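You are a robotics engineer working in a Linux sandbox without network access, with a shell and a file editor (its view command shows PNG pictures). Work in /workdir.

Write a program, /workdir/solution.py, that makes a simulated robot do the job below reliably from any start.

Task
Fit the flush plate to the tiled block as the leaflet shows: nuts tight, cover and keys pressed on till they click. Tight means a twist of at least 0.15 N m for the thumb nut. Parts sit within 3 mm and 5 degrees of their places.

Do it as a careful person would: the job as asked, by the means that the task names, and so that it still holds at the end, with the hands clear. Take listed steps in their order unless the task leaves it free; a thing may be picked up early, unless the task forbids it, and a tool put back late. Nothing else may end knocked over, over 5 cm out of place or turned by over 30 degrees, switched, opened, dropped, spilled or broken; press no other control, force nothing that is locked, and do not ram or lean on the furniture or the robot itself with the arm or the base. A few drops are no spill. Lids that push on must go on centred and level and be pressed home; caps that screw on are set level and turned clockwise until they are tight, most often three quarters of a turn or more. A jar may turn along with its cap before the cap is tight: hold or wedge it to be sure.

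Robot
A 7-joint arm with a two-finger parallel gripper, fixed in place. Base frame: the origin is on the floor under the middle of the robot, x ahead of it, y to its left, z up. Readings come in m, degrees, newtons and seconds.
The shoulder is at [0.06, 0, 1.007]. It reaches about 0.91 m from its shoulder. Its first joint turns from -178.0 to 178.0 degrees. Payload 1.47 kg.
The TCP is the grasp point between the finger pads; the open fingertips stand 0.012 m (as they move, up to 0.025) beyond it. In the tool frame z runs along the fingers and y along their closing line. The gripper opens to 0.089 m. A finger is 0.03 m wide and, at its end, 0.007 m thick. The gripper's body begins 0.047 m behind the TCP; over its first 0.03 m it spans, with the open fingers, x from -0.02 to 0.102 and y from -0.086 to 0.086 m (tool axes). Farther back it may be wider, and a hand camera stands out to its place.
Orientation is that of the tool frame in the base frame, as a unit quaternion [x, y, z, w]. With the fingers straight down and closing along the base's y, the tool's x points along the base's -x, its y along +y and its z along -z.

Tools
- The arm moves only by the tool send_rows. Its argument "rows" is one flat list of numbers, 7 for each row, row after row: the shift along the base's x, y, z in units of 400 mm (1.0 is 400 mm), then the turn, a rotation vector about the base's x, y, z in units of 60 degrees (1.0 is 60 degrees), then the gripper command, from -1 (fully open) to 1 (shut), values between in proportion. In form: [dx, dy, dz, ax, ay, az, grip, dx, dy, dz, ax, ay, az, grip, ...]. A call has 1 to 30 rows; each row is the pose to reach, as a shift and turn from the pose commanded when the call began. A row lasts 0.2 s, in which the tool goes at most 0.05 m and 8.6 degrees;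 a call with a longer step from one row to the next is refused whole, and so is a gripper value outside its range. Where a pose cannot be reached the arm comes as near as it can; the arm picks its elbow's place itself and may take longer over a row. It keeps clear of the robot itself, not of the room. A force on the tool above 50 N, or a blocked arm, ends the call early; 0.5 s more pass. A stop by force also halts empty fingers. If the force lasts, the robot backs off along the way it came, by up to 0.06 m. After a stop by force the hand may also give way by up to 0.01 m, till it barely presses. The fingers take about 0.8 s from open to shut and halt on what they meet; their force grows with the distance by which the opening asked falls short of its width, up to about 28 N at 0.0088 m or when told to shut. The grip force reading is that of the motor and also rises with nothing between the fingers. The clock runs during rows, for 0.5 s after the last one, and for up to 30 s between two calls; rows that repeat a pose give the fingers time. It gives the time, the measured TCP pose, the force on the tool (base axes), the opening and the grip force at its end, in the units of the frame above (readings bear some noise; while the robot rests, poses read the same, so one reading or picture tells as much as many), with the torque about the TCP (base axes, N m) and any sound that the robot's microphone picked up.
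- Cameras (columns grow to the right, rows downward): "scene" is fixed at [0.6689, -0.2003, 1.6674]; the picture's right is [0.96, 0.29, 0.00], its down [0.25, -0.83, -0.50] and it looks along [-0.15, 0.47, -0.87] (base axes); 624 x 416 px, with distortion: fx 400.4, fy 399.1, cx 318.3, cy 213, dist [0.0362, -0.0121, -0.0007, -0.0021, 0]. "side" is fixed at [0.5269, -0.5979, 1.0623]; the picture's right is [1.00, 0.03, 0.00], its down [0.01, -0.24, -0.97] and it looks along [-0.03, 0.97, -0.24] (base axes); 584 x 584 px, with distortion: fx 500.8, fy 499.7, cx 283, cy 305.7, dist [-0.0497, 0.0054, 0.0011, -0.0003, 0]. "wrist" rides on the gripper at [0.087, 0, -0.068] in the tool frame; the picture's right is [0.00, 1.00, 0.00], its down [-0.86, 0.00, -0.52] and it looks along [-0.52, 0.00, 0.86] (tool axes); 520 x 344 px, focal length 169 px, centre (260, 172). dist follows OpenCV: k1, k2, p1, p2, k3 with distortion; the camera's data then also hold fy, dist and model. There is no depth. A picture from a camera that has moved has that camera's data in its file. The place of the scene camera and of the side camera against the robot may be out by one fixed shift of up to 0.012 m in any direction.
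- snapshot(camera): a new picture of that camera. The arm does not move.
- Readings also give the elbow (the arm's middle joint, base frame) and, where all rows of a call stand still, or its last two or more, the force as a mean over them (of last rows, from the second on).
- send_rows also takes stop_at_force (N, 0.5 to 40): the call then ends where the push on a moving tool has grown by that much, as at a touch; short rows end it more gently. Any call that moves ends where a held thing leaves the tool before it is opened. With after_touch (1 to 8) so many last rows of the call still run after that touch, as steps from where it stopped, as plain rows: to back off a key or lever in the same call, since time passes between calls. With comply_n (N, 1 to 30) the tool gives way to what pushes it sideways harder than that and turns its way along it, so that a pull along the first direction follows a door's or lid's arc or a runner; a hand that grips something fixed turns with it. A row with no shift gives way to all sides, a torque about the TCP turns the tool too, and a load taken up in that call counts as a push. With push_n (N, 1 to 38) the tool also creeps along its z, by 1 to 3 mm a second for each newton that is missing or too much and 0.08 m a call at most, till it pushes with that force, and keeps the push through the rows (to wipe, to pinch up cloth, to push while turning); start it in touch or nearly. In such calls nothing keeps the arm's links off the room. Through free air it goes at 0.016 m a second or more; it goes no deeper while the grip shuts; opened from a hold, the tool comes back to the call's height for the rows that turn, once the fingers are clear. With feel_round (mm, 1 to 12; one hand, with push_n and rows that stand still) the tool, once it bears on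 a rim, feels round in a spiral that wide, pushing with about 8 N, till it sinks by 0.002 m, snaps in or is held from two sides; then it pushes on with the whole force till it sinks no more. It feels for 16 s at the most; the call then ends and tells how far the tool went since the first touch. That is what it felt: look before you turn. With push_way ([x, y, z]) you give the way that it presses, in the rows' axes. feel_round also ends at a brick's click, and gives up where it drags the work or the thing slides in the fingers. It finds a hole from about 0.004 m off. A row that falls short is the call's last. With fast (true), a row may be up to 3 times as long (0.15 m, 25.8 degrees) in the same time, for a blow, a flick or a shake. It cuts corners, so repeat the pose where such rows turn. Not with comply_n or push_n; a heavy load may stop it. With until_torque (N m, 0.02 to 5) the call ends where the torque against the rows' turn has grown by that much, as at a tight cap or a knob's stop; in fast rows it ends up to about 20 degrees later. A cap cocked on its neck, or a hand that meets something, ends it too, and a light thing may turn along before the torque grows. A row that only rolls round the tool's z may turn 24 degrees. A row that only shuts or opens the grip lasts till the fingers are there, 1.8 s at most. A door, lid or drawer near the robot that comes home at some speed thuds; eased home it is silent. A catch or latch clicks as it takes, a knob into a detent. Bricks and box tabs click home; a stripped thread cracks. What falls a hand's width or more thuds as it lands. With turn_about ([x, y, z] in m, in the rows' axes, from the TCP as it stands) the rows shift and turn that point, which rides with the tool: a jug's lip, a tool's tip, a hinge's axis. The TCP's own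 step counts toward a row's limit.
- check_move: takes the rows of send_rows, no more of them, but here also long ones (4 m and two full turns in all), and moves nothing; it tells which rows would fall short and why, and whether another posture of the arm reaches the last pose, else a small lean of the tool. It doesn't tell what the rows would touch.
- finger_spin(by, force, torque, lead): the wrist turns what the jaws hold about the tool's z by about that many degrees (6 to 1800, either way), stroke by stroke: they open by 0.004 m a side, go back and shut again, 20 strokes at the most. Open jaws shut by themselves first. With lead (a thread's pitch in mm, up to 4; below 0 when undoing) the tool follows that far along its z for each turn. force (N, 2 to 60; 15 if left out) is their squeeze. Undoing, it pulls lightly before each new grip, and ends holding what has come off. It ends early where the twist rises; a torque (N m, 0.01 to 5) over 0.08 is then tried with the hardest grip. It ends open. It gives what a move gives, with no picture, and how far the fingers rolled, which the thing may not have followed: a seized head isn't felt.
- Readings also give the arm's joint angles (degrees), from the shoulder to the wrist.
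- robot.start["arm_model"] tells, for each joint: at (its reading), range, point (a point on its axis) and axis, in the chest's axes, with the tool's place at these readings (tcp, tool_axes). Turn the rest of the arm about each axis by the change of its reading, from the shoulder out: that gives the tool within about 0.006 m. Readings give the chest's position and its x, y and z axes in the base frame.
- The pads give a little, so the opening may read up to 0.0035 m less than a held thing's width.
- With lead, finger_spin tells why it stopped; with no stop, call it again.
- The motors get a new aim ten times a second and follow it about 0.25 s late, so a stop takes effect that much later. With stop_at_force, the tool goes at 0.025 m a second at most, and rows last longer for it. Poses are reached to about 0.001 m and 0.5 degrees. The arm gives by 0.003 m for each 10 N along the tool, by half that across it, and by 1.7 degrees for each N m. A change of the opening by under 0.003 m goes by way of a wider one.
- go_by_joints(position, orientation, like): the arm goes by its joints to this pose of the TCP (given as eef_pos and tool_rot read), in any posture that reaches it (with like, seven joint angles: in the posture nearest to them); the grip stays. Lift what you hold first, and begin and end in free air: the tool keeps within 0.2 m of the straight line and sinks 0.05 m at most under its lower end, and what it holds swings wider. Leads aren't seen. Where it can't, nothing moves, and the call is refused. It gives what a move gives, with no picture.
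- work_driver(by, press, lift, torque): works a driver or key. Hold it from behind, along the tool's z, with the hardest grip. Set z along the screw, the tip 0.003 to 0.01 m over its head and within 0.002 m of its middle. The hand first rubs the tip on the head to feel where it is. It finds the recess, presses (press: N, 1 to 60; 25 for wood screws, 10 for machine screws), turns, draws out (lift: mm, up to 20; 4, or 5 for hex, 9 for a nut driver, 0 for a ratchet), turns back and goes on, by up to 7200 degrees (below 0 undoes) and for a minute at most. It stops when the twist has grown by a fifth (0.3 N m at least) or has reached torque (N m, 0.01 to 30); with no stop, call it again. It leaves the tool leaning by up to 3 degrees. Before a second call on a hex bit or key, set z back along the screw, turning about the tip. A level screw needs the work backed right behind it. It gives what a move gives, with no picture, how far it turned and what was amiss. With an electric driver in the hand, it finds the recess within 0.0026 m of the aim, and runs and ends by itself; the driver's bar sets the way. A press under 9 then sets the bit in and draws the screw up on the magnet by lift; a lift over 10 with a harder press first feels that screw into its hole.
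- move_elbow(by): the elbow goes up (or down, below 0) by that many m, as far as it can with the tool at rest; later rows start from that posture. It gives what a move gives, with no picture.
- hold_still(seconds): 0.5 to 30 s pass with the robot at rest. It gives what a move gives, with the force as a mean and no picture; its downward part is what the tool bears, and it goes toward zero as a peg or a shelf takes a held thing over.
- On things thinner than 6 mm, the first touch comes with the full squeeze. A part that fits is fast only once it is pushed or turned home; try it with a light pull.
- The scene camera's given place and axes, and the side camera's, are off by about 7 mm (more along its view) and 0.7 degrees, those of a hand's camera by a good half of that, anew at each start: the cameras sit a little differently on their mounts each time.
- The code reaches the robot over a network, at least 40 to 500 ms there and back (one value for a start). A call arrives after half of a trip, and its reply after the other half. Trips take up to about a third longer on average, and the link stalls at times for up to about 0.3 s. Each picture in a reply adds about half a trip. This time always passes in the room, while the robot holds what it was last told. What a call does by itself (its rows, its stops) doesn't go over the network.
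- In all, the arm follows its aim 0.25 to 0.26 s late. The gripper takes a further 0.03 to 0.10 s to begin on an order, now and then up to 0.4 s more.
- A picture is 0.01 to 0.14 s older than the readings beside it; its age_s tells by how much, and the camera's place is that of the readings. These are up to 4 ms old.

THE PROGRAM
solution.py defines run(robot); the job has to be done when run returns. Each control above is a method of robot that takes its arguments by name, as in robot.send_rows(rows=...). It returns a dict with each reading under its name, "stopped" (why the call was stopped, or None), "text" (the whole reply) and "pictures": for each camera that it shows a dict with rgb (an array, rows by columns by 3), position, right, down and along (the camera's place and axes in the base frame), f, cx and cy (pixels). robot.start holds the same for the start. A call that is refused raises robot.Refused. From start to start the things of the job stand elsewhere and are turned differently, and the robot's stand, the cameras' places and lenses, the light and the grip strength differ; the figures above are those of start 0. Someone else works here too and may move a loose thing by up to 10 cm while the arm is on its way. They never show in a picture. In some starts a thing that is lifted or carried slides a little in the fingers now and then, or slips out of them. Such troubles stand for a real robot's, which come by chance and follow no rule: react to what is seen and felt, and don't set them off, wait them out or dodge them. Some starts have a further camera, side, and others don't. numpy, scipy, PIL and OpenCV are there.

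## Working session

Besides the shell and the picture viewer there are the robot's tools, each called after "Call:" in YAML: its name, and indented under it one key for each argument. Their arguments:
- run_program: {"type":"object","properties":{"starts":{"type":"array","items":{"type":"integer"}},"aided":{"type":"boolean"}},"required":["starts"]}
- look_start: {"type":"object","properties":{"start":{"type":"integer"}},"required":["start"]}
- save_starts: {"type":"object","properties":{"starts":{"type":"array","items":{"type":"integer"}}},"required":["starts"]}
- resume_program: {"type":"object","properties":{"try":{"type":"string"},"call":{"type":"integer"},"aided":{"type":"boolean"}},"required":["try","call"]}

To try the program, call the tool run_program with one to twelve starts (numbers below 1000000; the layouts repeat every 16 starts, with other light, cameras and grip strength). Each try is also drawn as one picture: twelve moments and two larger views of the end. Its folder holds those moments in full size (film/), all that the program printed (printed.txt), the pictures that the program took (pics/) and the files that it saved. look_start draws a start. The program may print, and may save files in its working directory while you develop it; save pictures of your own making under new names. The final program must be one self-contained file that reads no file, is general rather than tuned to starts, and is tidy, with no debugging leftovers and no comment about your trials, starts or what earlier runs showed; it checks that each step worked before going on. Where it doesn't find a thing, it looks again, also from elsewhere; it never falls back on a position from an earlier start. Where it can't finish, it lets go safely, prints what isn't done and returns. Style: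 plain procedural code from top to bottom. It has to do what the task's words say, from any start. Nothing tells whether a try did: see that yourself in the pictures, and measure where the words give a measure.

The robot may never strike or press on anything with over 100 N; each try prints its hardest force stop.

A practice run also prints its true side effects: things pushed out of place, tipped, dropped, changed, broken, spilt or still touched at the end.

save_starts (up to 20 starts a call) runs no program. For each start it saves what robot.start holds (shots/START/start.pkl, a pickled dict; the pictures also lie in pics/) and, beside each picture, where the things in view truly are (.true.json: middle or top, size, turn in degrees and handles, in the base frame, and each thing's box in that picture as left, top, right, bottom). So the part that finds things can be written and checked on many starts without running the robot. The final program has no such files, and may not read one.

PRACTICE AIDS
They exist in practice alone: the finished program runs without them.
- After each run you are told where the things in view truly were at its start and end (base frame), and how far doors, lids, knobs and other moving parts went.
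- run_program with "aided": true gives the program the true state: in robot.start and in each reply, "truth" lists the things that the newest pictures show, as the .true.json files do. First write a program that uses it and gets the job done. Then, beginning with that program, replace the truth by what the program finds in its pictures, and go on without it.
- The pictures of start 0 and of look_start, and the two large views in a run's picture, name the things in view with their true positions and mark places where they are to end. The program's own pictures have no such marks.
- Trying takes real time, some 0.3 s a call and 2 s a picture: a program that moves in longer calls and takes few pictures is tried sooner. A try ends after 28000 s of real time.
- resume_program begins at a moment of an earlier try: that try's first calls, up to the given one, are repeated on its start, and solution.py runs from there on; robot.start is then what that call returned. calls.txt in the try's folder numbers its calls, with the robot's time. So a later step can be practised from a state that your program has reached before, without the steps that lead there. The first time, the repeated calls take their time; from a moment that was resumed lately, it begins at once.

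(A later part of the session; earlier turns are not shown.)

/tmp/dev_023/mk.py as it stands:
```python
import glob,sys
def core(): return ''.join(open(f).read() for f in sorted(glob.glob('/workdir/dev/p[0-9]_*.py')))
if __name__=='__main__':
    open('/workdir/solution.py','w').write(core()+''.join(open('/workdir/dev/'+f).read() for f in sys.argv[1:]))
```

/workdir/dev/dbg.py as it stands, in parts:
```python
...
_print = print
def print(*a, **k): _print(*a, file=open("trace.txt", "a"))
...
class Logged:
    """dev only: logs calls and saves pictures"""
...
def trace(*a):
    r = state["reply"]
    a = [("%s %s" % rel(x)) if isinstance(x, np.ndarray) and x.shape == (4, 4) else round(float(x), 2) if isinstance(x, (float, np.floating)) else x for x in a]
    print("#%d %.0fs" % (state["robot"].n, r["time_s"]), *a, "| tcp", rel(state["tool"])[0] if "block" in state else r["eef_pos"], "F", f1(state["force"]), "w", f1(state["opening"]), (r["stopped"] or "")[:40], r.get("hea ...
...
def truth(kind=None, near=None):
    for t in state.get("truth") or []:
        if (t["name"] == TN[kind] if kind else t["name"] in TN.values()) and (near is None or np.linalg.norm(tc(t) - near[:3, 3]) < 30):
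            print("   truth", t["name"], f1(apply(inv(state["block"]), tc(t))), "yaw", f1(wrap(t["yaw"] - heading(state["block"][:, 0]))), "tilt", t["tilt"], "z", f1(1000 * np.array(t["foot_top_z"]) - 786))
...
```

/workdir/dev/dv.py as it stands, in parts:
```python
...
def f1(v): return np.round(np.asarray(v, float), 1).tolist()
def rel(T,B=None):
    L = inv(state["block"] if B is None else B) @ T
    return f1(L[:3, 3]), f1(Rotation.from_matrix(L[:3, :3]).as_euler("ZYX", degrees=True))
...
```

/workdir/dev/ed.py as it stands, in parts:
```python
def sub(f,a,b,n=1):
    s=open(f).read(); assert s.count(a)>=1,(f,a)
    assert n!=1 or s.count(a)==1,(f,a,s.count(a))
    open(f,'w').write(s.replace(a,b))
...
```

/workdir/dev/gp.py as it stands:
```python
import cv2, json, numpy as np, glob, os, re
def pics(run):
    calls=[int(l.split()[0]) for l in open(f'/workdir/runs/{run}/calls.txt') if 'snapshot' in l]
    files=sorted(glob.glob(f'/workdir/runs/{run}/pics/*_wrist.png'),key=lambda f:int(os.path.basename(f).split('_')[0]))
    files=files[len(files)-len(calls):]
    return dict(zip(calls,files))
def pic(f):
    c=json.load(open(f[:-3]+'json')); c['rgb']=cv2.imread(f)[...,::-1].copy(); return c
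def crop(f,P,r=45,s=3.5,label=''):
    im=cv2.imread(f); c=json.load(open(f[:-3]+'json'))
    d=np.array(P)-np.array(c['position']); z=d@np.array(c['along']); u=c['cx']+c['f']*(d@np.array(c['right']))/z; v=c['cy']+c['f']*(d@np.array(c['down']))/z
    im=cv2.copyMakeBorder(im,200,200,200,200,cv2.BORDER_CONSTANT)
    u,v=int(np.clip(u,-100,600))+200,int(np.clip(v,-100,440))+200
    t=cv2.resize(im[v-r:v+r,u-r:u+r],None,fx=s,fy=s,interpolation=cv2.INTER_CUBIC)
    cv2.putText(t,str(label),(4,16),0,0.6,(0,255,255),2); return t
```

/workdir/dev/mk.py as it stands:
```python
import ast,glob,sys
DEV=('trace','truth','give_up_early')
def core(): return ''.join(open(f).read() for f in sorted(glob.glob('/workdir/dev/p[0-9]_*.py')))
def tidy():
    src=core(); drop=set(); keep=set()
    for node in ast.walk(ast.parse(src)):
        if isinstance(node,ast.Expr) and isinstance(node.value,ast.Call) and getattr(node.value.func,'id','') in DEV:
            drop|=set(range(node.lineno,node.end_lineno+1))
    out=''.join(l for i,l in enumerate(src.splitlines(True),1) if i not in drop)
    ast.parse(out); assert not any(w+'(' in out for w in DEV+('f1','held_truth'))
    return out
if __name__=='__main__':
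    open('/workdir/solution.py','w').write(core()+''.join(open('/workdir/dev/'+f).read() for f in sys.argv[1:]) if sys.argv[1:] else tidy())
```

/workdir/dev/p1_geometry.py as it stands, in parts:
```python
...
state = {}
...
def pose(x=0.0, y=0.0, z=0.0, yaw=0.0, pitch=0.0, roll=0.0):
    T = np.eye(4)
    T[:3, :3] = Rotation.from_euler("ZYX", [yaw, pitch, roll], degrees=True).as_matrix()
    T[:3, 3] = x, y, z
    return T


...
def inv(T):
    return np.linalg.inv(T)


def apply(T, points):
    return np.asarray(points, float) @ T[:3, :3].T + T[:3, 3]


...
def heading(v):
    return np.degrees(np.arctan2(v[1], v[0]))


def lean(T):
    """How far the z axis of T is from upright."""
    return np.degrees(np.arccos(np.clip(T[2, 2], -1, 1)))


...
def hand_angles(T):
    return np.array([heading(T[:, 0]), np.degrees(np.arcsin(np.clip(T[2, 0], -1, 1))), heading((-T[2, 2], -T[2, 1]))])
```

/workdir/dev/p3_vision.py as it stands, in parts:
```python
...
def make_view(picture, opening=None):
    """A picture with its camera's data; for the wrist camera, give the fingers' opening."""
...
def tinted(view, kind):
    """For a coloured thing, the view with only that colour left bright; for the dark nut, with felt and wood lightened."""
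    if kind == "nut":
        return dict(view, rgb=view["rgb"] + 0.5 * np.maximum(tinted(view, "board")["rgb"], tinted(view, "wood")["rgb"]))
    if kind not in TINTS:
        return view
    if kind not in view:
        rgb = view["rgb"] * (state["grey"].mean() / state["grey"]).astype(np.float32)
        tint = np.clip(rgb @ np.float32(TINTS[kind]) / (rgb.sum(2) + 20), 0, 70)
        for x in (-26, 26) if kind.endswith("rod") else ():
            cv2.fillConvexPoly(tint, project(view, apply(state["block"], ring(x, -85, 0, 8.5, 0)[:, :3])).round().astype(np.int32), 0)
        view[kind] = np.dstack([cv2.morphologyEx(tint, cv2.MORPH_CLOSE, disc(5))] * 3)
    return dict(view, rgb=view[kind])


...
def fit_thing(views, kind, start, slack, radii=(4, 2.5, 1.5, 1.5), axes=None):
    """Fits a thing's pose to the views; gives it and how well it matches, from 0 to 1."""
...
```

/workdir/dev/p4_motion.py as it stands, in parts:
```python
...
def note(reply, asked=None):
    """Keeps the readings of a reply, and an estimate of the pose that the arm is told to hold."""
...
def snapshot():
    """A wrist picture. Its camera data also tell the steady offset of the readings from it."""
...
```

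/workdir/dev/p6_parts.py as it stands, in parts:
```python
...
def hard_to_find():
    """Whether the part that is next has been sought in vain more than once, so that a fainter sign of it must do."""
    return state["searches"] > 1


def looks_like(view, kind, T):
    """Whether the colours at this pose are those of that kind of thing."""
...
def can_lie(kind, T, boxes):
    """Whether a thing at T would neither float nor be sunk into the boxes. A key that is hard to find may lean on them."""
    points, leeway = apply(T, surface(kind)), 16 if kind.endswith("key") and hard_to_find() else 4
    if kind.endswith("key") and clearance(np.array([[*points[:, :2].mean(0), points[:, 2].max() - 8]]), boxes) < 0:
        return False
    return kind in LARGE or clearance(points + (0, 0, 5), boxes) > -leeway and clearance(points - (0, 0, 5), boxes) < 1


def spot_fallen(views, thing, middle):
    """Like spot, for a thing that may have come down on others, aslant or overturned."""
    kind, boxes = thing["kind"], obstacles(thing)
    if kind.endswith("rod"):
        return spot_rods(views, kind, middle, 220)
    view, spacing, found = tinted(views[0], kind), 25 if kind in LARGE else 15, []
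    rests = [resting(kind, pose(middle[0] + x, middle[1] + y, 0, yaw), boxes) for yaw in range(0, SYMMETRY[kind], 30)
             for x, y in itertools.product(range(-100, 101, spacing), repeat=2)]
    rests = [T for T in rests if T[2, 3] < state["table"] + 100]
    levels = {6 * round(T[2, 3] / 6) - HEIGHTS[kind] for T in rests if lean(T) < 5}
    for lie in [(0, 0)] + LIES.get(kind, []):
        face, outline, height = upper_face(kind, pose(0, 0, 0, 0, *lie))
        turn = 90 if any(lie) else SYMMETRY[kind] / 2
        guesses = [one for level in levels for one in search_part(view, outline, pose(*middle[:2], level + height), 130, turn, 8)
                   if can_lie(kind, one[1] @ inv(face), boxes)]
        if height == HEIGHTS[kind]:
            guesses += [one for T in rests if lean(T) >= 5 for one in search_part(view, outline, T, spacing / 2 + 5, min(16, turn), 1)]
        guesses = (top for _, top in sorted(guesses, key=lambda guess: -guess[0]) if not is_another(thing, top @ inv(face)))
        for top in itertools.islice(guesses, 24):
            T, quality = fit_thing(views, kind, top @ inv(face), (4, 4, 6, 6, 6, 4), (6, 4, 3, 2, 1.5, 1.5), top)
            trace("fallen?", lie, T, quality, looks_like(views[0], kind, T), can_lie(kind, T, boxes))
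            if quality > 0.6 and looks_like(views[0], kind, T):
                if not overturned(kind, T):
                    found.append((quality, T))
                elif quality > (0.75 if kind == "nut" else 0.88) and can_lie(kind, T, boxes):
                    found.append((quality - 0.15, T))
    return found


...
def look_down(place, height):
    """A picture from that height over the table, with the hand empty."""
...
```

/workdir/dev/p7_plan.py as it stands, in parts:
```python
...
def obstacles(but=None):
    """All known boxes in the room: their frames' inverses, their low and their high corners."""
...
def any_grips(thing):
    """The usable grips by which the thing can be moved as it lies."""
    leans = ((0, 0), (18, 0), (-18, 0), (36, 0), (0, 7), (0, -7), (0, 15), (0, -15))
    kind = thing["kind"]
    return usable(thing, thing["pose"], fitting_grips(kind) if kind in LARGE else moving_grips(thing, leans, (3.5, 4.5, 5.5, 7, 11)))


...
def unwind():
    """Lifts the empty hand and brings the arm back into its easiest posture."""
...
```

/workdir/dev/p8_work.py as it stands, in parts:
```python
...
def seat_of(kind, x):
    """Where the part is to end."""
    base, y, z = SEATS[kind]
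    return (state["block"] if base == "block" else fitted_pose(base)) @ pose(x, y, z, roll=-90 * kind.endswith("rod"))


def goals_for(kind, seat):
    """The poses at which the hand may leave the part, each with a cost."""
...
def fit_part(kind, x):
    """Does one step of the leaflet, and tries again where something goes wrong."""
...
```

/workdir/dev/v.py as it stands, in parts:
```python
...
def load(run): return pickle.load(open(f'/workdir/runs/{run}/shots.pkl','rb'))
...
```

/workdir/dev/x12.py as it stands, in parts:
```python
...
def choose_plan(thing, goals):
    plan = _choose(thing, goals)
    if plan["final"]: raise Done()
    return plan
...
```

View /tmp/a.png

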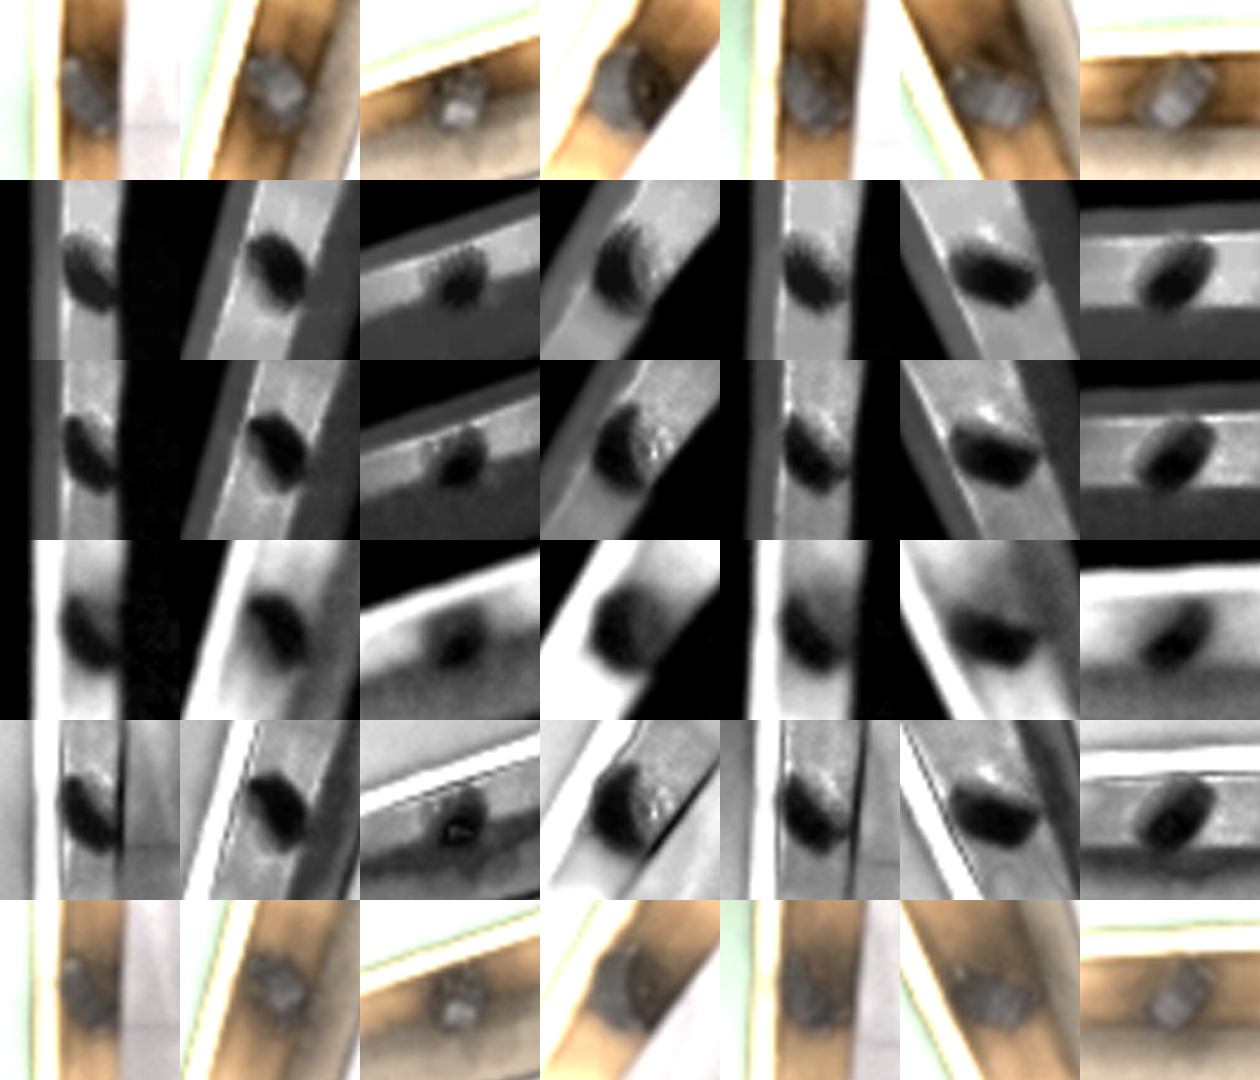

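```bash
cd /workdir/dev; export OMP_NUM_THREADS=1; cat > r13.py <<'E'
import dv
from dv import *
from gp import pics,pic
F=pics('045_start2013'); N=sorted(F)
L=[]
dv.trace=lambda *a: L.append(a)
state.update(pickle.load(open('s2013.pkl','rb'))); th=[t for t in state['things'] if t['kind']=='nut' and t['pose'] is None][0]
Q=np.array([388,446,751.])
_t=dv.tinted
W=[float(sys.argv[1])]
def tinted(view,kind):
    if kind=='nut': return dict(view, rgb=view["rgb"] + W[0] * np.maximum(_t(view, "board")["rgb"], _t(view, "wood")["rgb"]))
    return _t(view,kind)
dv.tinted=tinted
state['searches']=2
vs=[make_view(pic(F[n]),89) for n in (145,147,149,151,153,177,184,190,223)]
best=None
for y in range(0,180,15):
    T0=state['block']@pose(-146,-50.7,-34,y,90,0)@pose(z=5.5)
    T,q=fit_thing(vs,'nut',T0,(4,4,6,6,6,4),(6,4,3,2,1.5,1.5),pose(*T0[:3,3]))
    if best is None or q>best[1]: best=T,q
def show(T): 
    Lc=inv(state['block'])@T; return f1(apply(Lc,(0,0,-5.5))),'axis',round(heading(Lc[:,2])%180),round(lean(Lc))
T,q=best; print(W,show(T),q,[round(float(fit_thing([v],'nut',T,(0.01,)*6,(1.5,1.5))[1]),2) for v in vs],[int(looks_like(v,'nut',T)) for v in vs],can_lie('nut',T,obstacles(th)))
for a,b in ((145,147),(149,151),(184,186),(188,190),(221,223),(225,227),(259,261),(263,265)):
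    v2=[make_view(pic(F[n]),89) for n in (a,b)]
    L.clear(); fo=spot_fallen(v2,th,Q+(10,10,0))
    print(a,b,len(fo),len(L),f1(rel(v2[0]['camera'])[0]))
    for l in sorted([l for l in L if l[4] and l[5]],key=lambda l:-l[3])[:3]: print('  ',l[1],show(l[2]),round(l[3],2))
th['pose']=T
g=any_grips(th); print('grips',len(g),[(round(x['cost']),x['width'],f1(hand_angles(inv(state['block'])@T@x['pose']))) for x in g[:5]])
try:
    p=choose_plan(th,goals_for('nut',seat_of('nut',-82))); print(p['cost'],p['final'],p['width'],rel(p['goal']))
except Trouble as e: print(e)
E
python3 r13.py 1.5 > /tmp/o1 2>&1 & python3 r13.py 3 > /tmp/o2 2>&1; wait; cat /tmp/o1 /tmp/o2
```

```text
[1.5] ([-148.0, -50.6, -32.6], 'axis', 24, 100) 0.5081081081081081 [0.41, 0.44, 0.56, 0.56, 0.48, 0.47, 0.5, 0.56, 0.48] [1, 1, 1, 1, 1, 1, 1, 1, 1] True
145 147 0 36 [-86.6, 5.9, 232.7]
   (90, 0) ([-148.1, -50.7, -36.2], 'axis', 39, 95) 0.68
   (90, 0) ([-148.1, -51.6, -38.6], 'axis', 39, 94) 0.67
   (0, 0) ([-148.5, -54.2, -34.3], 'axis', 8, 5) 0.49
149 151 3 43 [-225.1, -94.6, 233.4]
   (90, 0) ([-147.9, -50.2, -29.0], 'axis', 54, 89) 0.72
   (90, 0) ([-147.6, -50.3, -29.8], 'axis', 55, 90) 0.68
   (0, 0) ([-149.0, -51.0, -28.0], 'axis', 46, 2) 0.66
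184 186 4 46 [-122.1, 32.8, 233.0]
   (0, 0) ([-144.6, -48.9, -35.5], 'axis', 135, 27) 0.64
   (0, 0) ([-143.8, -49.1, -36.5], 'axis', 108, 3) 0.64
   (0, 0) ([-143.6, -48.8, -35.5], 'axis', 114, 2) 0.62
188 190 0 46 [-262.8, -68.9, 231.8]
   (90, 0) ([-148.3, -50.6, -31.6], 'axis', 53, 96) 0.6
   (90, 0) ([-147.9, -50.6, -31.8], 'axis', 53, 96) 0.55
   (0, 0) ([-148.1, -51.5, -33.5], 'axis', 56, 6) 0.54
221 223 0 41 [-107.3, -35.6, 233.9]
   (90, 0) ([-146.7, -49.5, -34.2], 'axis', 47, 92) 0.65
   (90, 0) ([-146.5, -49.4, -30.6], 'axis', 48, 88) 0.63
   (90, 0) ([-146.8, -49.2, -32.9], 'axis', 48, 90) 0.6
225 227 5 44 [-244.4, -135.4, 232.9]
   (0, 0) ([-147.3, -51.0, -35.9], 'axis', 1, 31) 0.67
   (0, 0) ([-147.2, -50.9, -36.0], 'axis', 1, 31) 0.65
   (0, 0) ([-149.2, -52.4, -30.5], 'axis', 129, 24) 0.64
259 261 0 34 [-0.8, 6.1, 262.8]
   (90, 0) ([-36.3, -77.5, 16.3], 'axis', 177, 89) 0.43
   (0, 0) ([-56.2, -74.1, 4.7], 'axis', 125, 5) 0.41
   (90, 0) ([-115.5, 78.8, 11.6], 'axis', 174, 91) 0.37
263 265 0 37 [102.7, -2.8, 205.1]
   (0, 0) ([-159.0, -122.7, -39.3], 'axis', 137, 2) 0.4
   (0, 0) ([-56.2, -93.9, 6.2], 'axis', 91, 38) 0.38
   (0, 0) ([-79.0, -79.1, 11.6], 'axis', 10, 1) 0.38
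grips 60 [(19, 11, [129.2, -0.0, -0.0]), (19, 11, [129.2, -0.0, -0.0]), (21, 11, [-50.8, 0.0, -0.0]), (21, 12, [129.2, -0.0, -7.0]), (22, 12, [129.2, -18.0, -0.0])]
44.425904156461186 False 11 ([-221.7, -100.5, -26.4], [-98.1, 79.6, 175.1])
[3.0] ([-146.7, -50.7, -34.2], 'axis', 34, 93) 0.5808383233532934 [0.4, 0.47, 0.62, 0.64, 0.64, 0.56, 0.53, 0.56, 0.74] [1, 1, 1, 1, 1, 1, 1, 1, 1] True
145 147 0 38 [-86.6, 5.9, 232.7]
   (0, 0) ([-148.6, -54.0, -34.7], 'axis', 11, 5) 0.56
   (90, 0) ([-146.8, -52.0, -37.1], 'axis', 38, 93) 0.52
   (90, 0) ([-54.5, 45.3, 16.6], 'axis', 2, 84) 0.46
149 151 2 42 [-225.1, -94.6, 233.4]
   (90, 0) ([-146.9, -50.3, -30.6], 'axis', 54, 88) 0.68
   (0, 0) ([-147.7, -51.1, -35.0], 'axis', 179, 1) 0.62
   (90, 0) ([-146.1, -50.1, -31.7], 'axis', 53, 87) 0.62
184 186 0 41 [-122.1, 32.8, 233.0]
   (0, 0) ([-140.5, -39.2, -6.7], 'axis', 175, 42) 0.55
   (0, 0) ([-143.5, -50.0, -39.7], 'axis', 89, 3) 0.55
   (0, 0) ([-140.7, -39.6, -8.0], 'axis', 175, 42) 0.54
188 190 0 45 [-262.8, -68.9, 231.8]
   (90, 0) ([-148.1, -50.9, -32.3], 'axis', 53, 96) 0.74
   (90, 0) ([-149.2, -50.9, -30.1], 'axis', 52, 93) 0.69
   (0, 0) ([-143.2, -50.8, -44.5], 'axis', 76, 5) 0.59
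221 223 0 41 [-107.3, -35.6, 233.9]
   (90, 0) ([-142.8, -52.3, -22.3], 'axis', 72, 90) 0.49
   (90, 0) ([-145.3, -51.7, -37.3], 'axis', 73, 88) 0.48
   (90, 0) ([-145.2, -51.8, -38.1], 'axis', 73, 89) 0.48
225 227 7 43 [-244.4, -135.4, 232.9]
   (0, 0) ([-149.7, -52.9, -30.0], 'axis', 172, 9) 0.69
   (0, 0) ([-150.0, -53.2, -29.6], 'axis', 173, 10) 0.67
   (0, 0) ([-149.3, -52.5, -30.6], 'axis', 174, 9) 0.67
259 261 0 37 [-0.8, 6.1, 262.8]
   (0, 0) ([-8.2, -80.0, 7.4], 'axis', 29, 6) 0.5
   (0, 0) ([-8.3, -79.2, 10.1], 'axis', 47, 5) 0.46
   (90, 0) ([-35.7, -77.5, 16.7], 'axis', 175, 87) 0.43
263 265 0 38 [102.7, -2.8, 205.1]
   (0, 0) ([-50.4, -79.4, 7.4], 'axis', 73, 3) 0.4
   (0, 0) ([-155.4, -64.6, -38.7], 'axis', 154, 3) 0.39
   (90, 0) ([-94.2, -76.9, 14.0], 'axis', 92, 84) 0.38
grips 60 [(18, 12, [123.7, -18.0, -0.0]), (18, 12, [123.7, 0.0, -0.0]), (18, 11, [138.7, 0.0, -7.0]), (18, 11, [123.7, 0.0, -0.0]), (19, 11, [123.7, -18.0, -0.0])]
38.66376245033765 False 12 ([-221.7, -100.5, -26.2], [-77.4, 86.7, -173.8])
```

```bash
cd /workdir/dev; mkdir -p old6; cp p*.py old6/; grep -n "def hard_to_find" -B2 -A4 p*.py | cut -c1-200; grep -n "def tinted" -A5 p*.py | cut -c1-200; cat ed.py
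python3 - <<'E'
from ed import sub
import glob
f3=[f for f in glob.glob('p[0-9]_*.py') if 'def tinted' in open(f).read()][0]
sub(f3,'''        return dict(view, rgb=view["rgb"] + 0.5 * np.maximum(tinted(view, "board")["rgb"], tinted(view, "wood")["rgb"]))''',
'''        ground = np.maximum(tinted(view, "board")["rgb"], tinted(view, "wood")["rgb"])
        return dict(view, rgb=view["rgb"] + (2.0 if hard_to_find() else 0.5) * ground)''')
sub('p6_parts.py','''                elif quality > (0.75 if kind == "nut" else 0.88) and can_lie(kind, T, boxes):
                    found.append((quality - 0.15, T))''',
'''                elif kind == "nut" and hard_to_find() and can_lie(kind, T, boxes):
                    found.append((quality + 0.1, T))
                elif quality > (0.75 if kind == "nut" else 0.88) and can_lie(kind, T, boxes):
                    found.append((quality - 0.15, T))''')
E
cat > x16.py <<'E'
def run(robot):
    robot = Logged(robot); robot.n = 143
    start = robot.start
    state.update(pickle.load(open("/workdir/dev/s2013.pkl", "rb")))
    state.update(robot=robot, arm=start.get("arm_model", state["arm"]), chest=pose(*(1000 * np.array(start["chest position"]))), grip=89, offsets=[np.zeros(3)], held=None, sounds=[], tag="nut")
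    note(start); snapshot(); del state["offsets"][0]; note(robot.hold_still(seconds=0.5))
    nuts = [t for t in state["things"] if t["kind"] == "nut"]
    for t in nuts:
        if t["pose"] is None: t.update(way=[apply(state["block"], (-120, -20, 0)), apply(state["block"], (-220, -100, -40))])
        else: t["settled"] = True
    try:
        fit_part("nut", -82); unwind(); look_down(state["block"][:3, 3], 260); trace("END"); truth()
    except Exception:
        print(traceback.format_exc()[-900:])
    _print(state.get("troubles"))
def give_up_early(reason):
    state.setdefault("troubles", []).append(reason[:40])
    if len(state["troubles"]) >= 12: raise RuntimeError("often: " + reason)
E
python3 mk.py dbg.py x16.py
```

```text
p6_parts.py-15-
p6_parts.py-16-
p6_parts.py:17:def hard_to_find():
p6_parts.py-18-    """Whether the part that is next has been sought in vain more than once, so that a fainter sign of it must do."""
p6_parts.py-19-    return state["searches"] > 1
p6_parts.py-20-
p6_parts.py-21-
p3_vision.py:193:def tinted(view, kind):
p3_vision.py-194-    """For a coloured thing, the view with only that colour left bright; for the dark nut, with felt and wood lightened."""
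p3_vision.py-195-    if kind == "nut":
p3_vision.py-196-        return dict(view, rgb=view["rgb"] + 0.5 * np.maximum(tinted(view, "board")["rgb"], tinted(view, "wood")["rgb"]))
p3_vision.py-197-    if kind not in TINTS:
p3_vision.py-198-        return view
def sub(f,a,b,n=1):
    s=open(f).read(); assert s.count(a)>=1,(f,a)
    assert n!=1 or s.count(a)==1,(f,a,s.count(a))
    open(f,'w').write(s.replace(a,b))
def between(f,a,b,new):
    s=open(f).read(); i=s.index(a); j=s.index(b,i) if b else len(s); open(f,'w').write(s[:i]+new+s[j:])
```

Call:
resume_program:
  try: "045_start2013"
  call: 143
  aided: true

```text
start 2013: the program ran to its end; ended at 656 s after 143 calls; force stops 0; side effects: none; picture: runs/046_start2013/film.png
truly, at the start (base frame, m): rocker middle [0.333, 0.458, 0.754], turned 74.0 degrees; push rod middle [0.694, 0.323, 0.752], turned -128.0 degrees; rocker middle [0.168, 0.464, 0.748], turned 61.0 degrees; push rod middle [0.564, 0.22, 0.747], turned 130.0 degrees; guide plate middle [0.217, 0.565, 0.754], turned -42.0 degrees; mounting frame middle [0.357, 0.632, 0.753], turned -42.0 degrees; thumb nut middle [0.737, -0.063, 0.745], turned 134.0 degrees; thumb nut middle [0.887, 0.069, 0.745], turned -102.0 degrees; cover plate middle [0.764, 0.198, 0.758], turned -45.0 degrees; large flush key middle [0.36, 0.334, 0.748], turned 147.0 degrees; small flush key middle [0.653, 0.104, 0.754], turned -45.0 degrees; tiled block middle [0.527, 0.378, 0.769], turned -45.0 degrees
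truly, at the end (base frame, m): rocker middle [0.516, 0.404, 0.768], turned -45.0 degrees; push rod middle [0.694, 0.323, 0.752], turned -128.0 degrees; rocker middle [0.553, 0.367, 0.768], turned -44.0 degrees; push rod middle [0.564, 0.22, 0.747], turned 130.0 degrees; guide plate middle [0.527, 0.378, 0.789], turned -45.0 degrees; mounting frame middle [0.527, 0.378, 0.793], turned 135.0 degrees; thumb nut middle [0.737, -0.063, 0.745], turned 134.0 degrees; thumb nut middle [0.469, 0.436, 0.795], turned -91.0 degrees; cover plate middle [0.764, 0.198, 0.758], turned -45.0 degrees; large flush key middle [0.36, 0.334, 0.748], turned 147.0 degrees; small flush key middle [0.653, 0.104, 0.754], turned -45.0 degrees; tiled block middle [0.527, 0.378, 0.769], turned -45.0 degrees; rocker board middle [0.315, 0.586, 0.744], turned -42.0 degrees; flush plate leaflet middle [0.742, 0.588, 0.873], turned -51.0 degrees; key board middle [0.721, 0.156, 0.758], turned -45.0 degrees; teal mailer front wall middle [0.553, 0.461, 0.483], turned to 0.0 degrees (shut 90.0, open 0.0)
truly, parts that move: teal mailer front wall turns from 90 (shut) to 0 (open) degrees: 0 at the start, 0 to 0 on the way, 0 at the end; teal mailer right front ear turns from 90 (shut) to 0 (open) degrees: -0 at the start, -0 to -0 on the way, -0 at the end; teal mailer left front ear turns from 90 (shut) to 0 (open) degrees: -0 at the start, -0 to -0 on the way, -0 at the end; teal mailer left outer wall turns from 90 (shut) to 0 (open) degrees: 0 at the start, 0 to 0 on the way, 0 at the end; teal mailer left inner wall turns from 90 (shut) to 0 (open) degrees: 0 at the start, 0 to 0 on the way, 0 at the end; teal mailer right inner wall turns from 90 (shut) to 0 (open) degrees: 0 at the start, 0 to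 0 on the way, 0 at the end
['the nut was not found', 'the nut was not found']
```

```bash
cd /workdir; grep -v "fallen?" runs/046_start2013/trace.txt | cut -c1-210 | tail -70; cd dev; python3 mk.py; diff old5/tidy_045.py ../solution.py
```

```text
#149 232s fallen None | tcp [-159.1, 8.0, 133.8] F [0.4, 0.1, 0.3] w 88.8  
   truth thumb nut [460.8, -162.1, -41.0] yaw 179.1 tilt 0 z [-46.0, -35.0]
   truth thumb nut [-146.2, -50.2, -35.0] yaw -44.9 tilt 90 z [-51.0, -19.0]
#153 239s fallen None | tcp [-263.3, -81.6, 133.9] F [0.0, 0.1, 0.8] w 88.8  
   truth thumb nut [460.6, -162.3, -41.2] yaw 179.1 tilt 0 z [-46.0, -35.0]
   truth thumb nut [-146.3, -50.4, -35.2] yaw -44.9 tilt 90 z [-51.0, -19.0]
#179 300s fallen None | tcp [-33.6, 34.2, 132.5] F [-0.2, 0.1, -0.8] w 88.8  
   truth thumb nut [460.7, -162.5, -41.1] yaw 179.1 tilt 0 z [-46.0, -35.0]
   truth thumb nut [-146.2, -50.5, -35.1] yaw -44.9 tilt 90 z [-51.0, -19.0]
#179 300s TROUBLE the nut was not found | tcp [-33.6, 34.2, 132.5] F [-0.2, 0.1, -0.8] w 88.8  
   truth thumb nut [460.7, -162.5, -41.1] yaw 179.1 tilt 0 z [-46.0, -35.0]
   truth thumb nut [-146.2, -50.5, -35.1] yaw -44.9 tilt 90 z [-51.0, -19.0]
#184 309s block again [-0.0, -0.1, 0.0] [0.0, 0.0, 0.0] 0.99 | tcp [-4.0, -37.9, 151.3] F [0.8, 0.4, -0.3] w 88.8  
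#188 314s fallen None | tcp [-125.5, 42.8, 133.5] F [-0.7, -0.2, 0.2] w 88.8  
   truth thumb nut [460.7, -162.5, -41.1] yaw 179.1 tilt 0 z [-46.0, -35.0]
   truth thumb nut [-146.2, -50.5, -35.1] yaw -44.9 tilt 90 z [-51.0, -19.0]
#192 322s fallen None | tcp [-233.3, -32.2, 135.2] F [0.3, 0.4, 0.0] w 88.8  
   truth thumb nut [460.8, -162.5, -41.1] yaw 179.1 tilt 0 z [-46.0, -35.0]
   truth thumb nut [-146.2, -50.5, -35.1] yaw -44.9 tilt 90 z [-51.0, -19.0]
#218 382s fallen None | tcp [0.7, 56.7, 134.0] F [-0.7, -0.6, 0.1] w 88.8  
   truth thumb nut [460.9, -162.5, -41.1] yaw 179.1 tilt 0 z [-46.0, -35.0]
   truth thumb nut [-146.1, -50.6, -35.1] yaw -44.9 tilt 90 z [-51.0, -19.0]
#218 382s TROUBLE the nut was not found | tcp [0.7, 56.7, 134.0] F [-0.7, -0.6, 0.1] w 88.8  
   truth thumb nut [460.9, -162.5, -41.1] yaw 179.1 tilt 0 z [-46.0, -35.0]
   truth thumb nut [-146.1, -50.6, -35.1] yaw -44.9 tilt 90 z [-51.0, -19.0]
#225 394s fallen [-143.1, -46.1, -32.4] [-157.4, 85.1, 159.6] | tcp [-187.1, -62.6, 132.7] F [-0.7, 0.2, -0.3] w 88.8  
   truth thumb nut [460.8, -162.5, -41.1] yaw 179.1 tilt 0 z [-46.0, -35.0]
   truth thumb nut [-146.1, -50.6, -35.1] yaw -44.9 tilt 90 z [-51.0, -19.0]
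#227 400s locate nut [-143.4, -47.1, -32.4] [-154.4, 84.7, 161.2] 1 0.62 | tcp [-137.2, -85.3, 76.6] F [0.2, -0.4, -1.0] w 88.8  
#229 408s refit nut [-143.7, -46.8, -34.3] [-151.6, 83.8, 163.8] 0.65 | tcp [-157.7, -37.5, 21.7] F [-0.3, 0.3, -0.7] w 16.9  
   truth thumb nut [-146.1, -50.6, -35.1] yaw -44.9 tilt 90 z [-51.0, -19.0]
#229 408s plan False 36.13 11 6 [149.7, 0.0, -0.0] [2.6, 21.0, -7.9] [-221.7, -100.5, -26.3] [-88.8, 83.8, 163.8] | tcp [-157.7, -37.5, 21.7] F [-0.3, 0.3, -0.7] w 16.9  
#233 420s down [-164.2, -37.6, -10.5] [149.7, 0.0, 180.0] | tcp [-164.8, -37.3, -10.8] F [0.4, 0.0, 0.0] w 23.3  
#237 427s set down [-221.2, -100.9, -28.8] [-88.1, 83.9, 164.6] | tcp [-239.4, -115.2, -5.3] F [0.0, -0.4, 1.0] w 11.6 stopped in row 6: the force on the tool  
#242 435s block again [0.1, 0.2, -0.0] [0.0, 0.0, 0.0] 0.99 | tcp [-4.3, -38.1, 151.4] F [-0.2, 0.5, -0.2] w 88.5  
#244 438s locate nut [-220.8, -99.4, -28.3] [-87.8, 83.9, 163.4] 1 0.79 | tcp [-213.0, -136.8, 76.5] F [0.2, -0.4, 1.1] w 88.5  
#246 443s refit nut [-220.7, -99.5, -28.7] [-89.7, 84.6, 161.3] 0.54 | tcp [-222.7, -87.6, 18.5] F [-0.4, -0.5, 0.4] w 35.6  
   truth thumb nut [-218.1, -104.5, -29.1] yaw 20.1 tilt 90 z [-45.0, -13.0]
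#246 443s plan False 20.98 24 6 [109.0, -30.0, -0.0] [3.2, -0.1, -0.4] [-221.7, -100.5, -24.7] [17.9, 0.0, 0.0] | tcp [-222.7, -87.6, 18.5] F [-0.4, -0.5, 0.4] w 35.6  
#249 448s down [-224.5, -88.4, -10.3] [109.0, 30.0, 180.0] | tcp [-224.1, -88.2, -10.8] F [0.3, -0.1, 0.7] w 35.6  
#255 460s set down [-222.2, -100.0, -26.2] [17.8, 0.1, 0.3] | tcp [-240.5, -105.3, -15.9] F [-0.3, -0.6, 0.8] w 22.5 stopped in row 6: the force on the tool  
#261 471s locate nut [-221.6, -98.4, -29.2] [17.9, 0.0, 0.0] 2 0.8 | tcp [-210.2, -136.6, 76.2] F [0.4, 0.1, -0.6] w 88.8  
#263 473s refit nut [-220.8, -98.0, -29.5] [17.9, -0.0, 0.7] 0.77 | tcp [-220.1, -97.3, 16.1] F [0.1, -0.2, -0.3] w 35.5  
   truth thumb nut [-220.2, -98.1, -35.1] yaw -6.9 tilt 0 z [-40.0, -29.0]
#263 473s plan True 8.0 24 6 [107.9, 0.0, -0.0] [0.0, -0.0, -9.0] [-82.0, 0.0, 21.0] [-0.0, 0.0, 0.0] | tcp [-220.1, -97.3, 16.1] F [0.1, -0.2, -0.3] w 35.5  
#266 477s down [-220.8, -98.0, -13.6] [107.9, 0.0, 180.0] | tcp [-220.5, -98.0, -13.5] F [-0.3, 0.1, 0.4] w 35.5  
#268 478s hold q 0.79 shift [-0.9, -0.0, 0.8] turn [0.0, 1.3, -0.0] TRUE [-0.2, 0.1, -0.5] tilt 0 | tcp [-220.6, -98.1, -13.4] F [-0.1, -0.1, -0.3] w 22.6  
#271 482s hold q 0.96 shift [-0.6, -0.0, 0.0] turn [-0.0, 2.1, 0.0] TRUE [0.0, -0.0, -0.7] tilt 0 | tcp [-81.5, 0.8, 48.7] F [-0.3, -0.8, -0.1] w 22.6  
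#274 486s lowered [-82.0, -0.3, 20.6] [0.2, 0.1, 0.0] | tcp [-82.0, -0.4, 36.7] F [0.1, 0.6, 0.5] w 22.6 stopped in row 2: the force on the tool  
#275 546s spun 1080.0 [-135.5, -0.5, -0.0] 172.8 | tcp [-82.1, -0.1, 33.8] F [0.0, -0.1, -0.2] w 34.3  
#276 615s spun 1080.0 [-135.9, -0.4, 0.2] 174.3 | tcp [-82.2, -0.5, 30.6] F [0.1, -0.1, 0.1] w 34.3  
#277 635s spun 2.0 [28.1, 0.4, 0.1] 24.3 | tcp [-82.3, -0.6, 30.6] F [-0.1, 0.0, -0.0] w 34.3 the twist at the wrist rose to the torqu 
#278 646s spun 2.0 [22.1, 0.4, 0.0] 29.7 | tcp [-82.1, -0.4, 30.5] F [0.0, 0.1, -0.1] w 34.3 the twist at the wrist rose to the torqu 
#282 651s measured nut [-82.2, -0.2, 14.6] [0.2, 0.6, -0.3] 0.7 off 0.33 -0.44 0.66 | tcp [-62.4, -22.3, 68.7] F [0.1, -0.1, 0.0] w 88.6  
   truth thumb nut [-81.8, -0.3, 8.9] yaw -45.9 tilt 0 z [4.0, 15.0]
#286 655s END | tcp [-5.1, -38.4, 112.2] F [-0.5, 0.7, -0.6] w 88.6  
   truth rocker [-26.0, 10.4, -18.1] yaw 0.1 tilt 0 z [-26.0, -10.0]
   truth push rod [157.0, 79.4, -34.1] yaw -82.9 tilt 104 z [-49.0, -20.0]
   truth rocker [26.3, 10.5, -18.1] yaw 1.1 tilt 0 z [-26.0, -10.0]
   truth push rod [138.3, -85.4, -39.1] yaw 175.1 tilt 91 z [-47.0, -31.0]
   truth guide plate [0.2, -0.1, 2.9] yaw 0.1 tilt 0 z [-5.0, 11.0]
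   truth mounting frame [0.2, -0.1, 6.9] yaw -179.9 tilt 0 z [0.0, 15.0]
   truth thumb nut [460.8, -162.6, -41.1] yaw 179.1 tilt 0 z [-46.0, -35.0]
   truth thumb nut [-81.8, -0.3, 8.9] yaw -45.9 tilt 0 z [4.0, 15.0]
   truth cover plate [295.0, 40.8, -28.1] yaw 0.1 tilt 0 z [-40.0, -16.0]
   truth large flush key [-86.5, -149.5, -38.1] yaw -167.9 tilt 0 z [-46.0, -30.0]
   truth small flush key [283.2, -104.2, -32.1] yaw 0.1 tilt 0 z [-40.0, -24.0]
423c423,424
<         return dict(view, rgb=view["rgb"] + 0.5 * np.maximum(tinted(view, "board")["rgb"], tinted(view, "wood")["rgb"]))
---
>         ground = np.maximum(tinted(view, "board")["rgb"], tinted(view, "wood")["rgb"])
>         return dict(view, rgb=view["rgb"] + (2.0 if hard_to_find() else 0.5) * ground)
904a906,907
>                 elif kind == "nut" and hard_to_find() and can_lie(kind, T, boxes):
>                     found.append((quality + 0.1, T))
```

```bash
cd /workdir; cp solution.py dev/old5/tidy_047.py; md5sum solution.py; grep -cE "trace|pickle|truth|open\(" solution.py; python3 -c "import solution; print('ok')"
```

```text
cf0d7f28c4ce2a21b00e24e6e181a1d4  solution.py
0
ok
```

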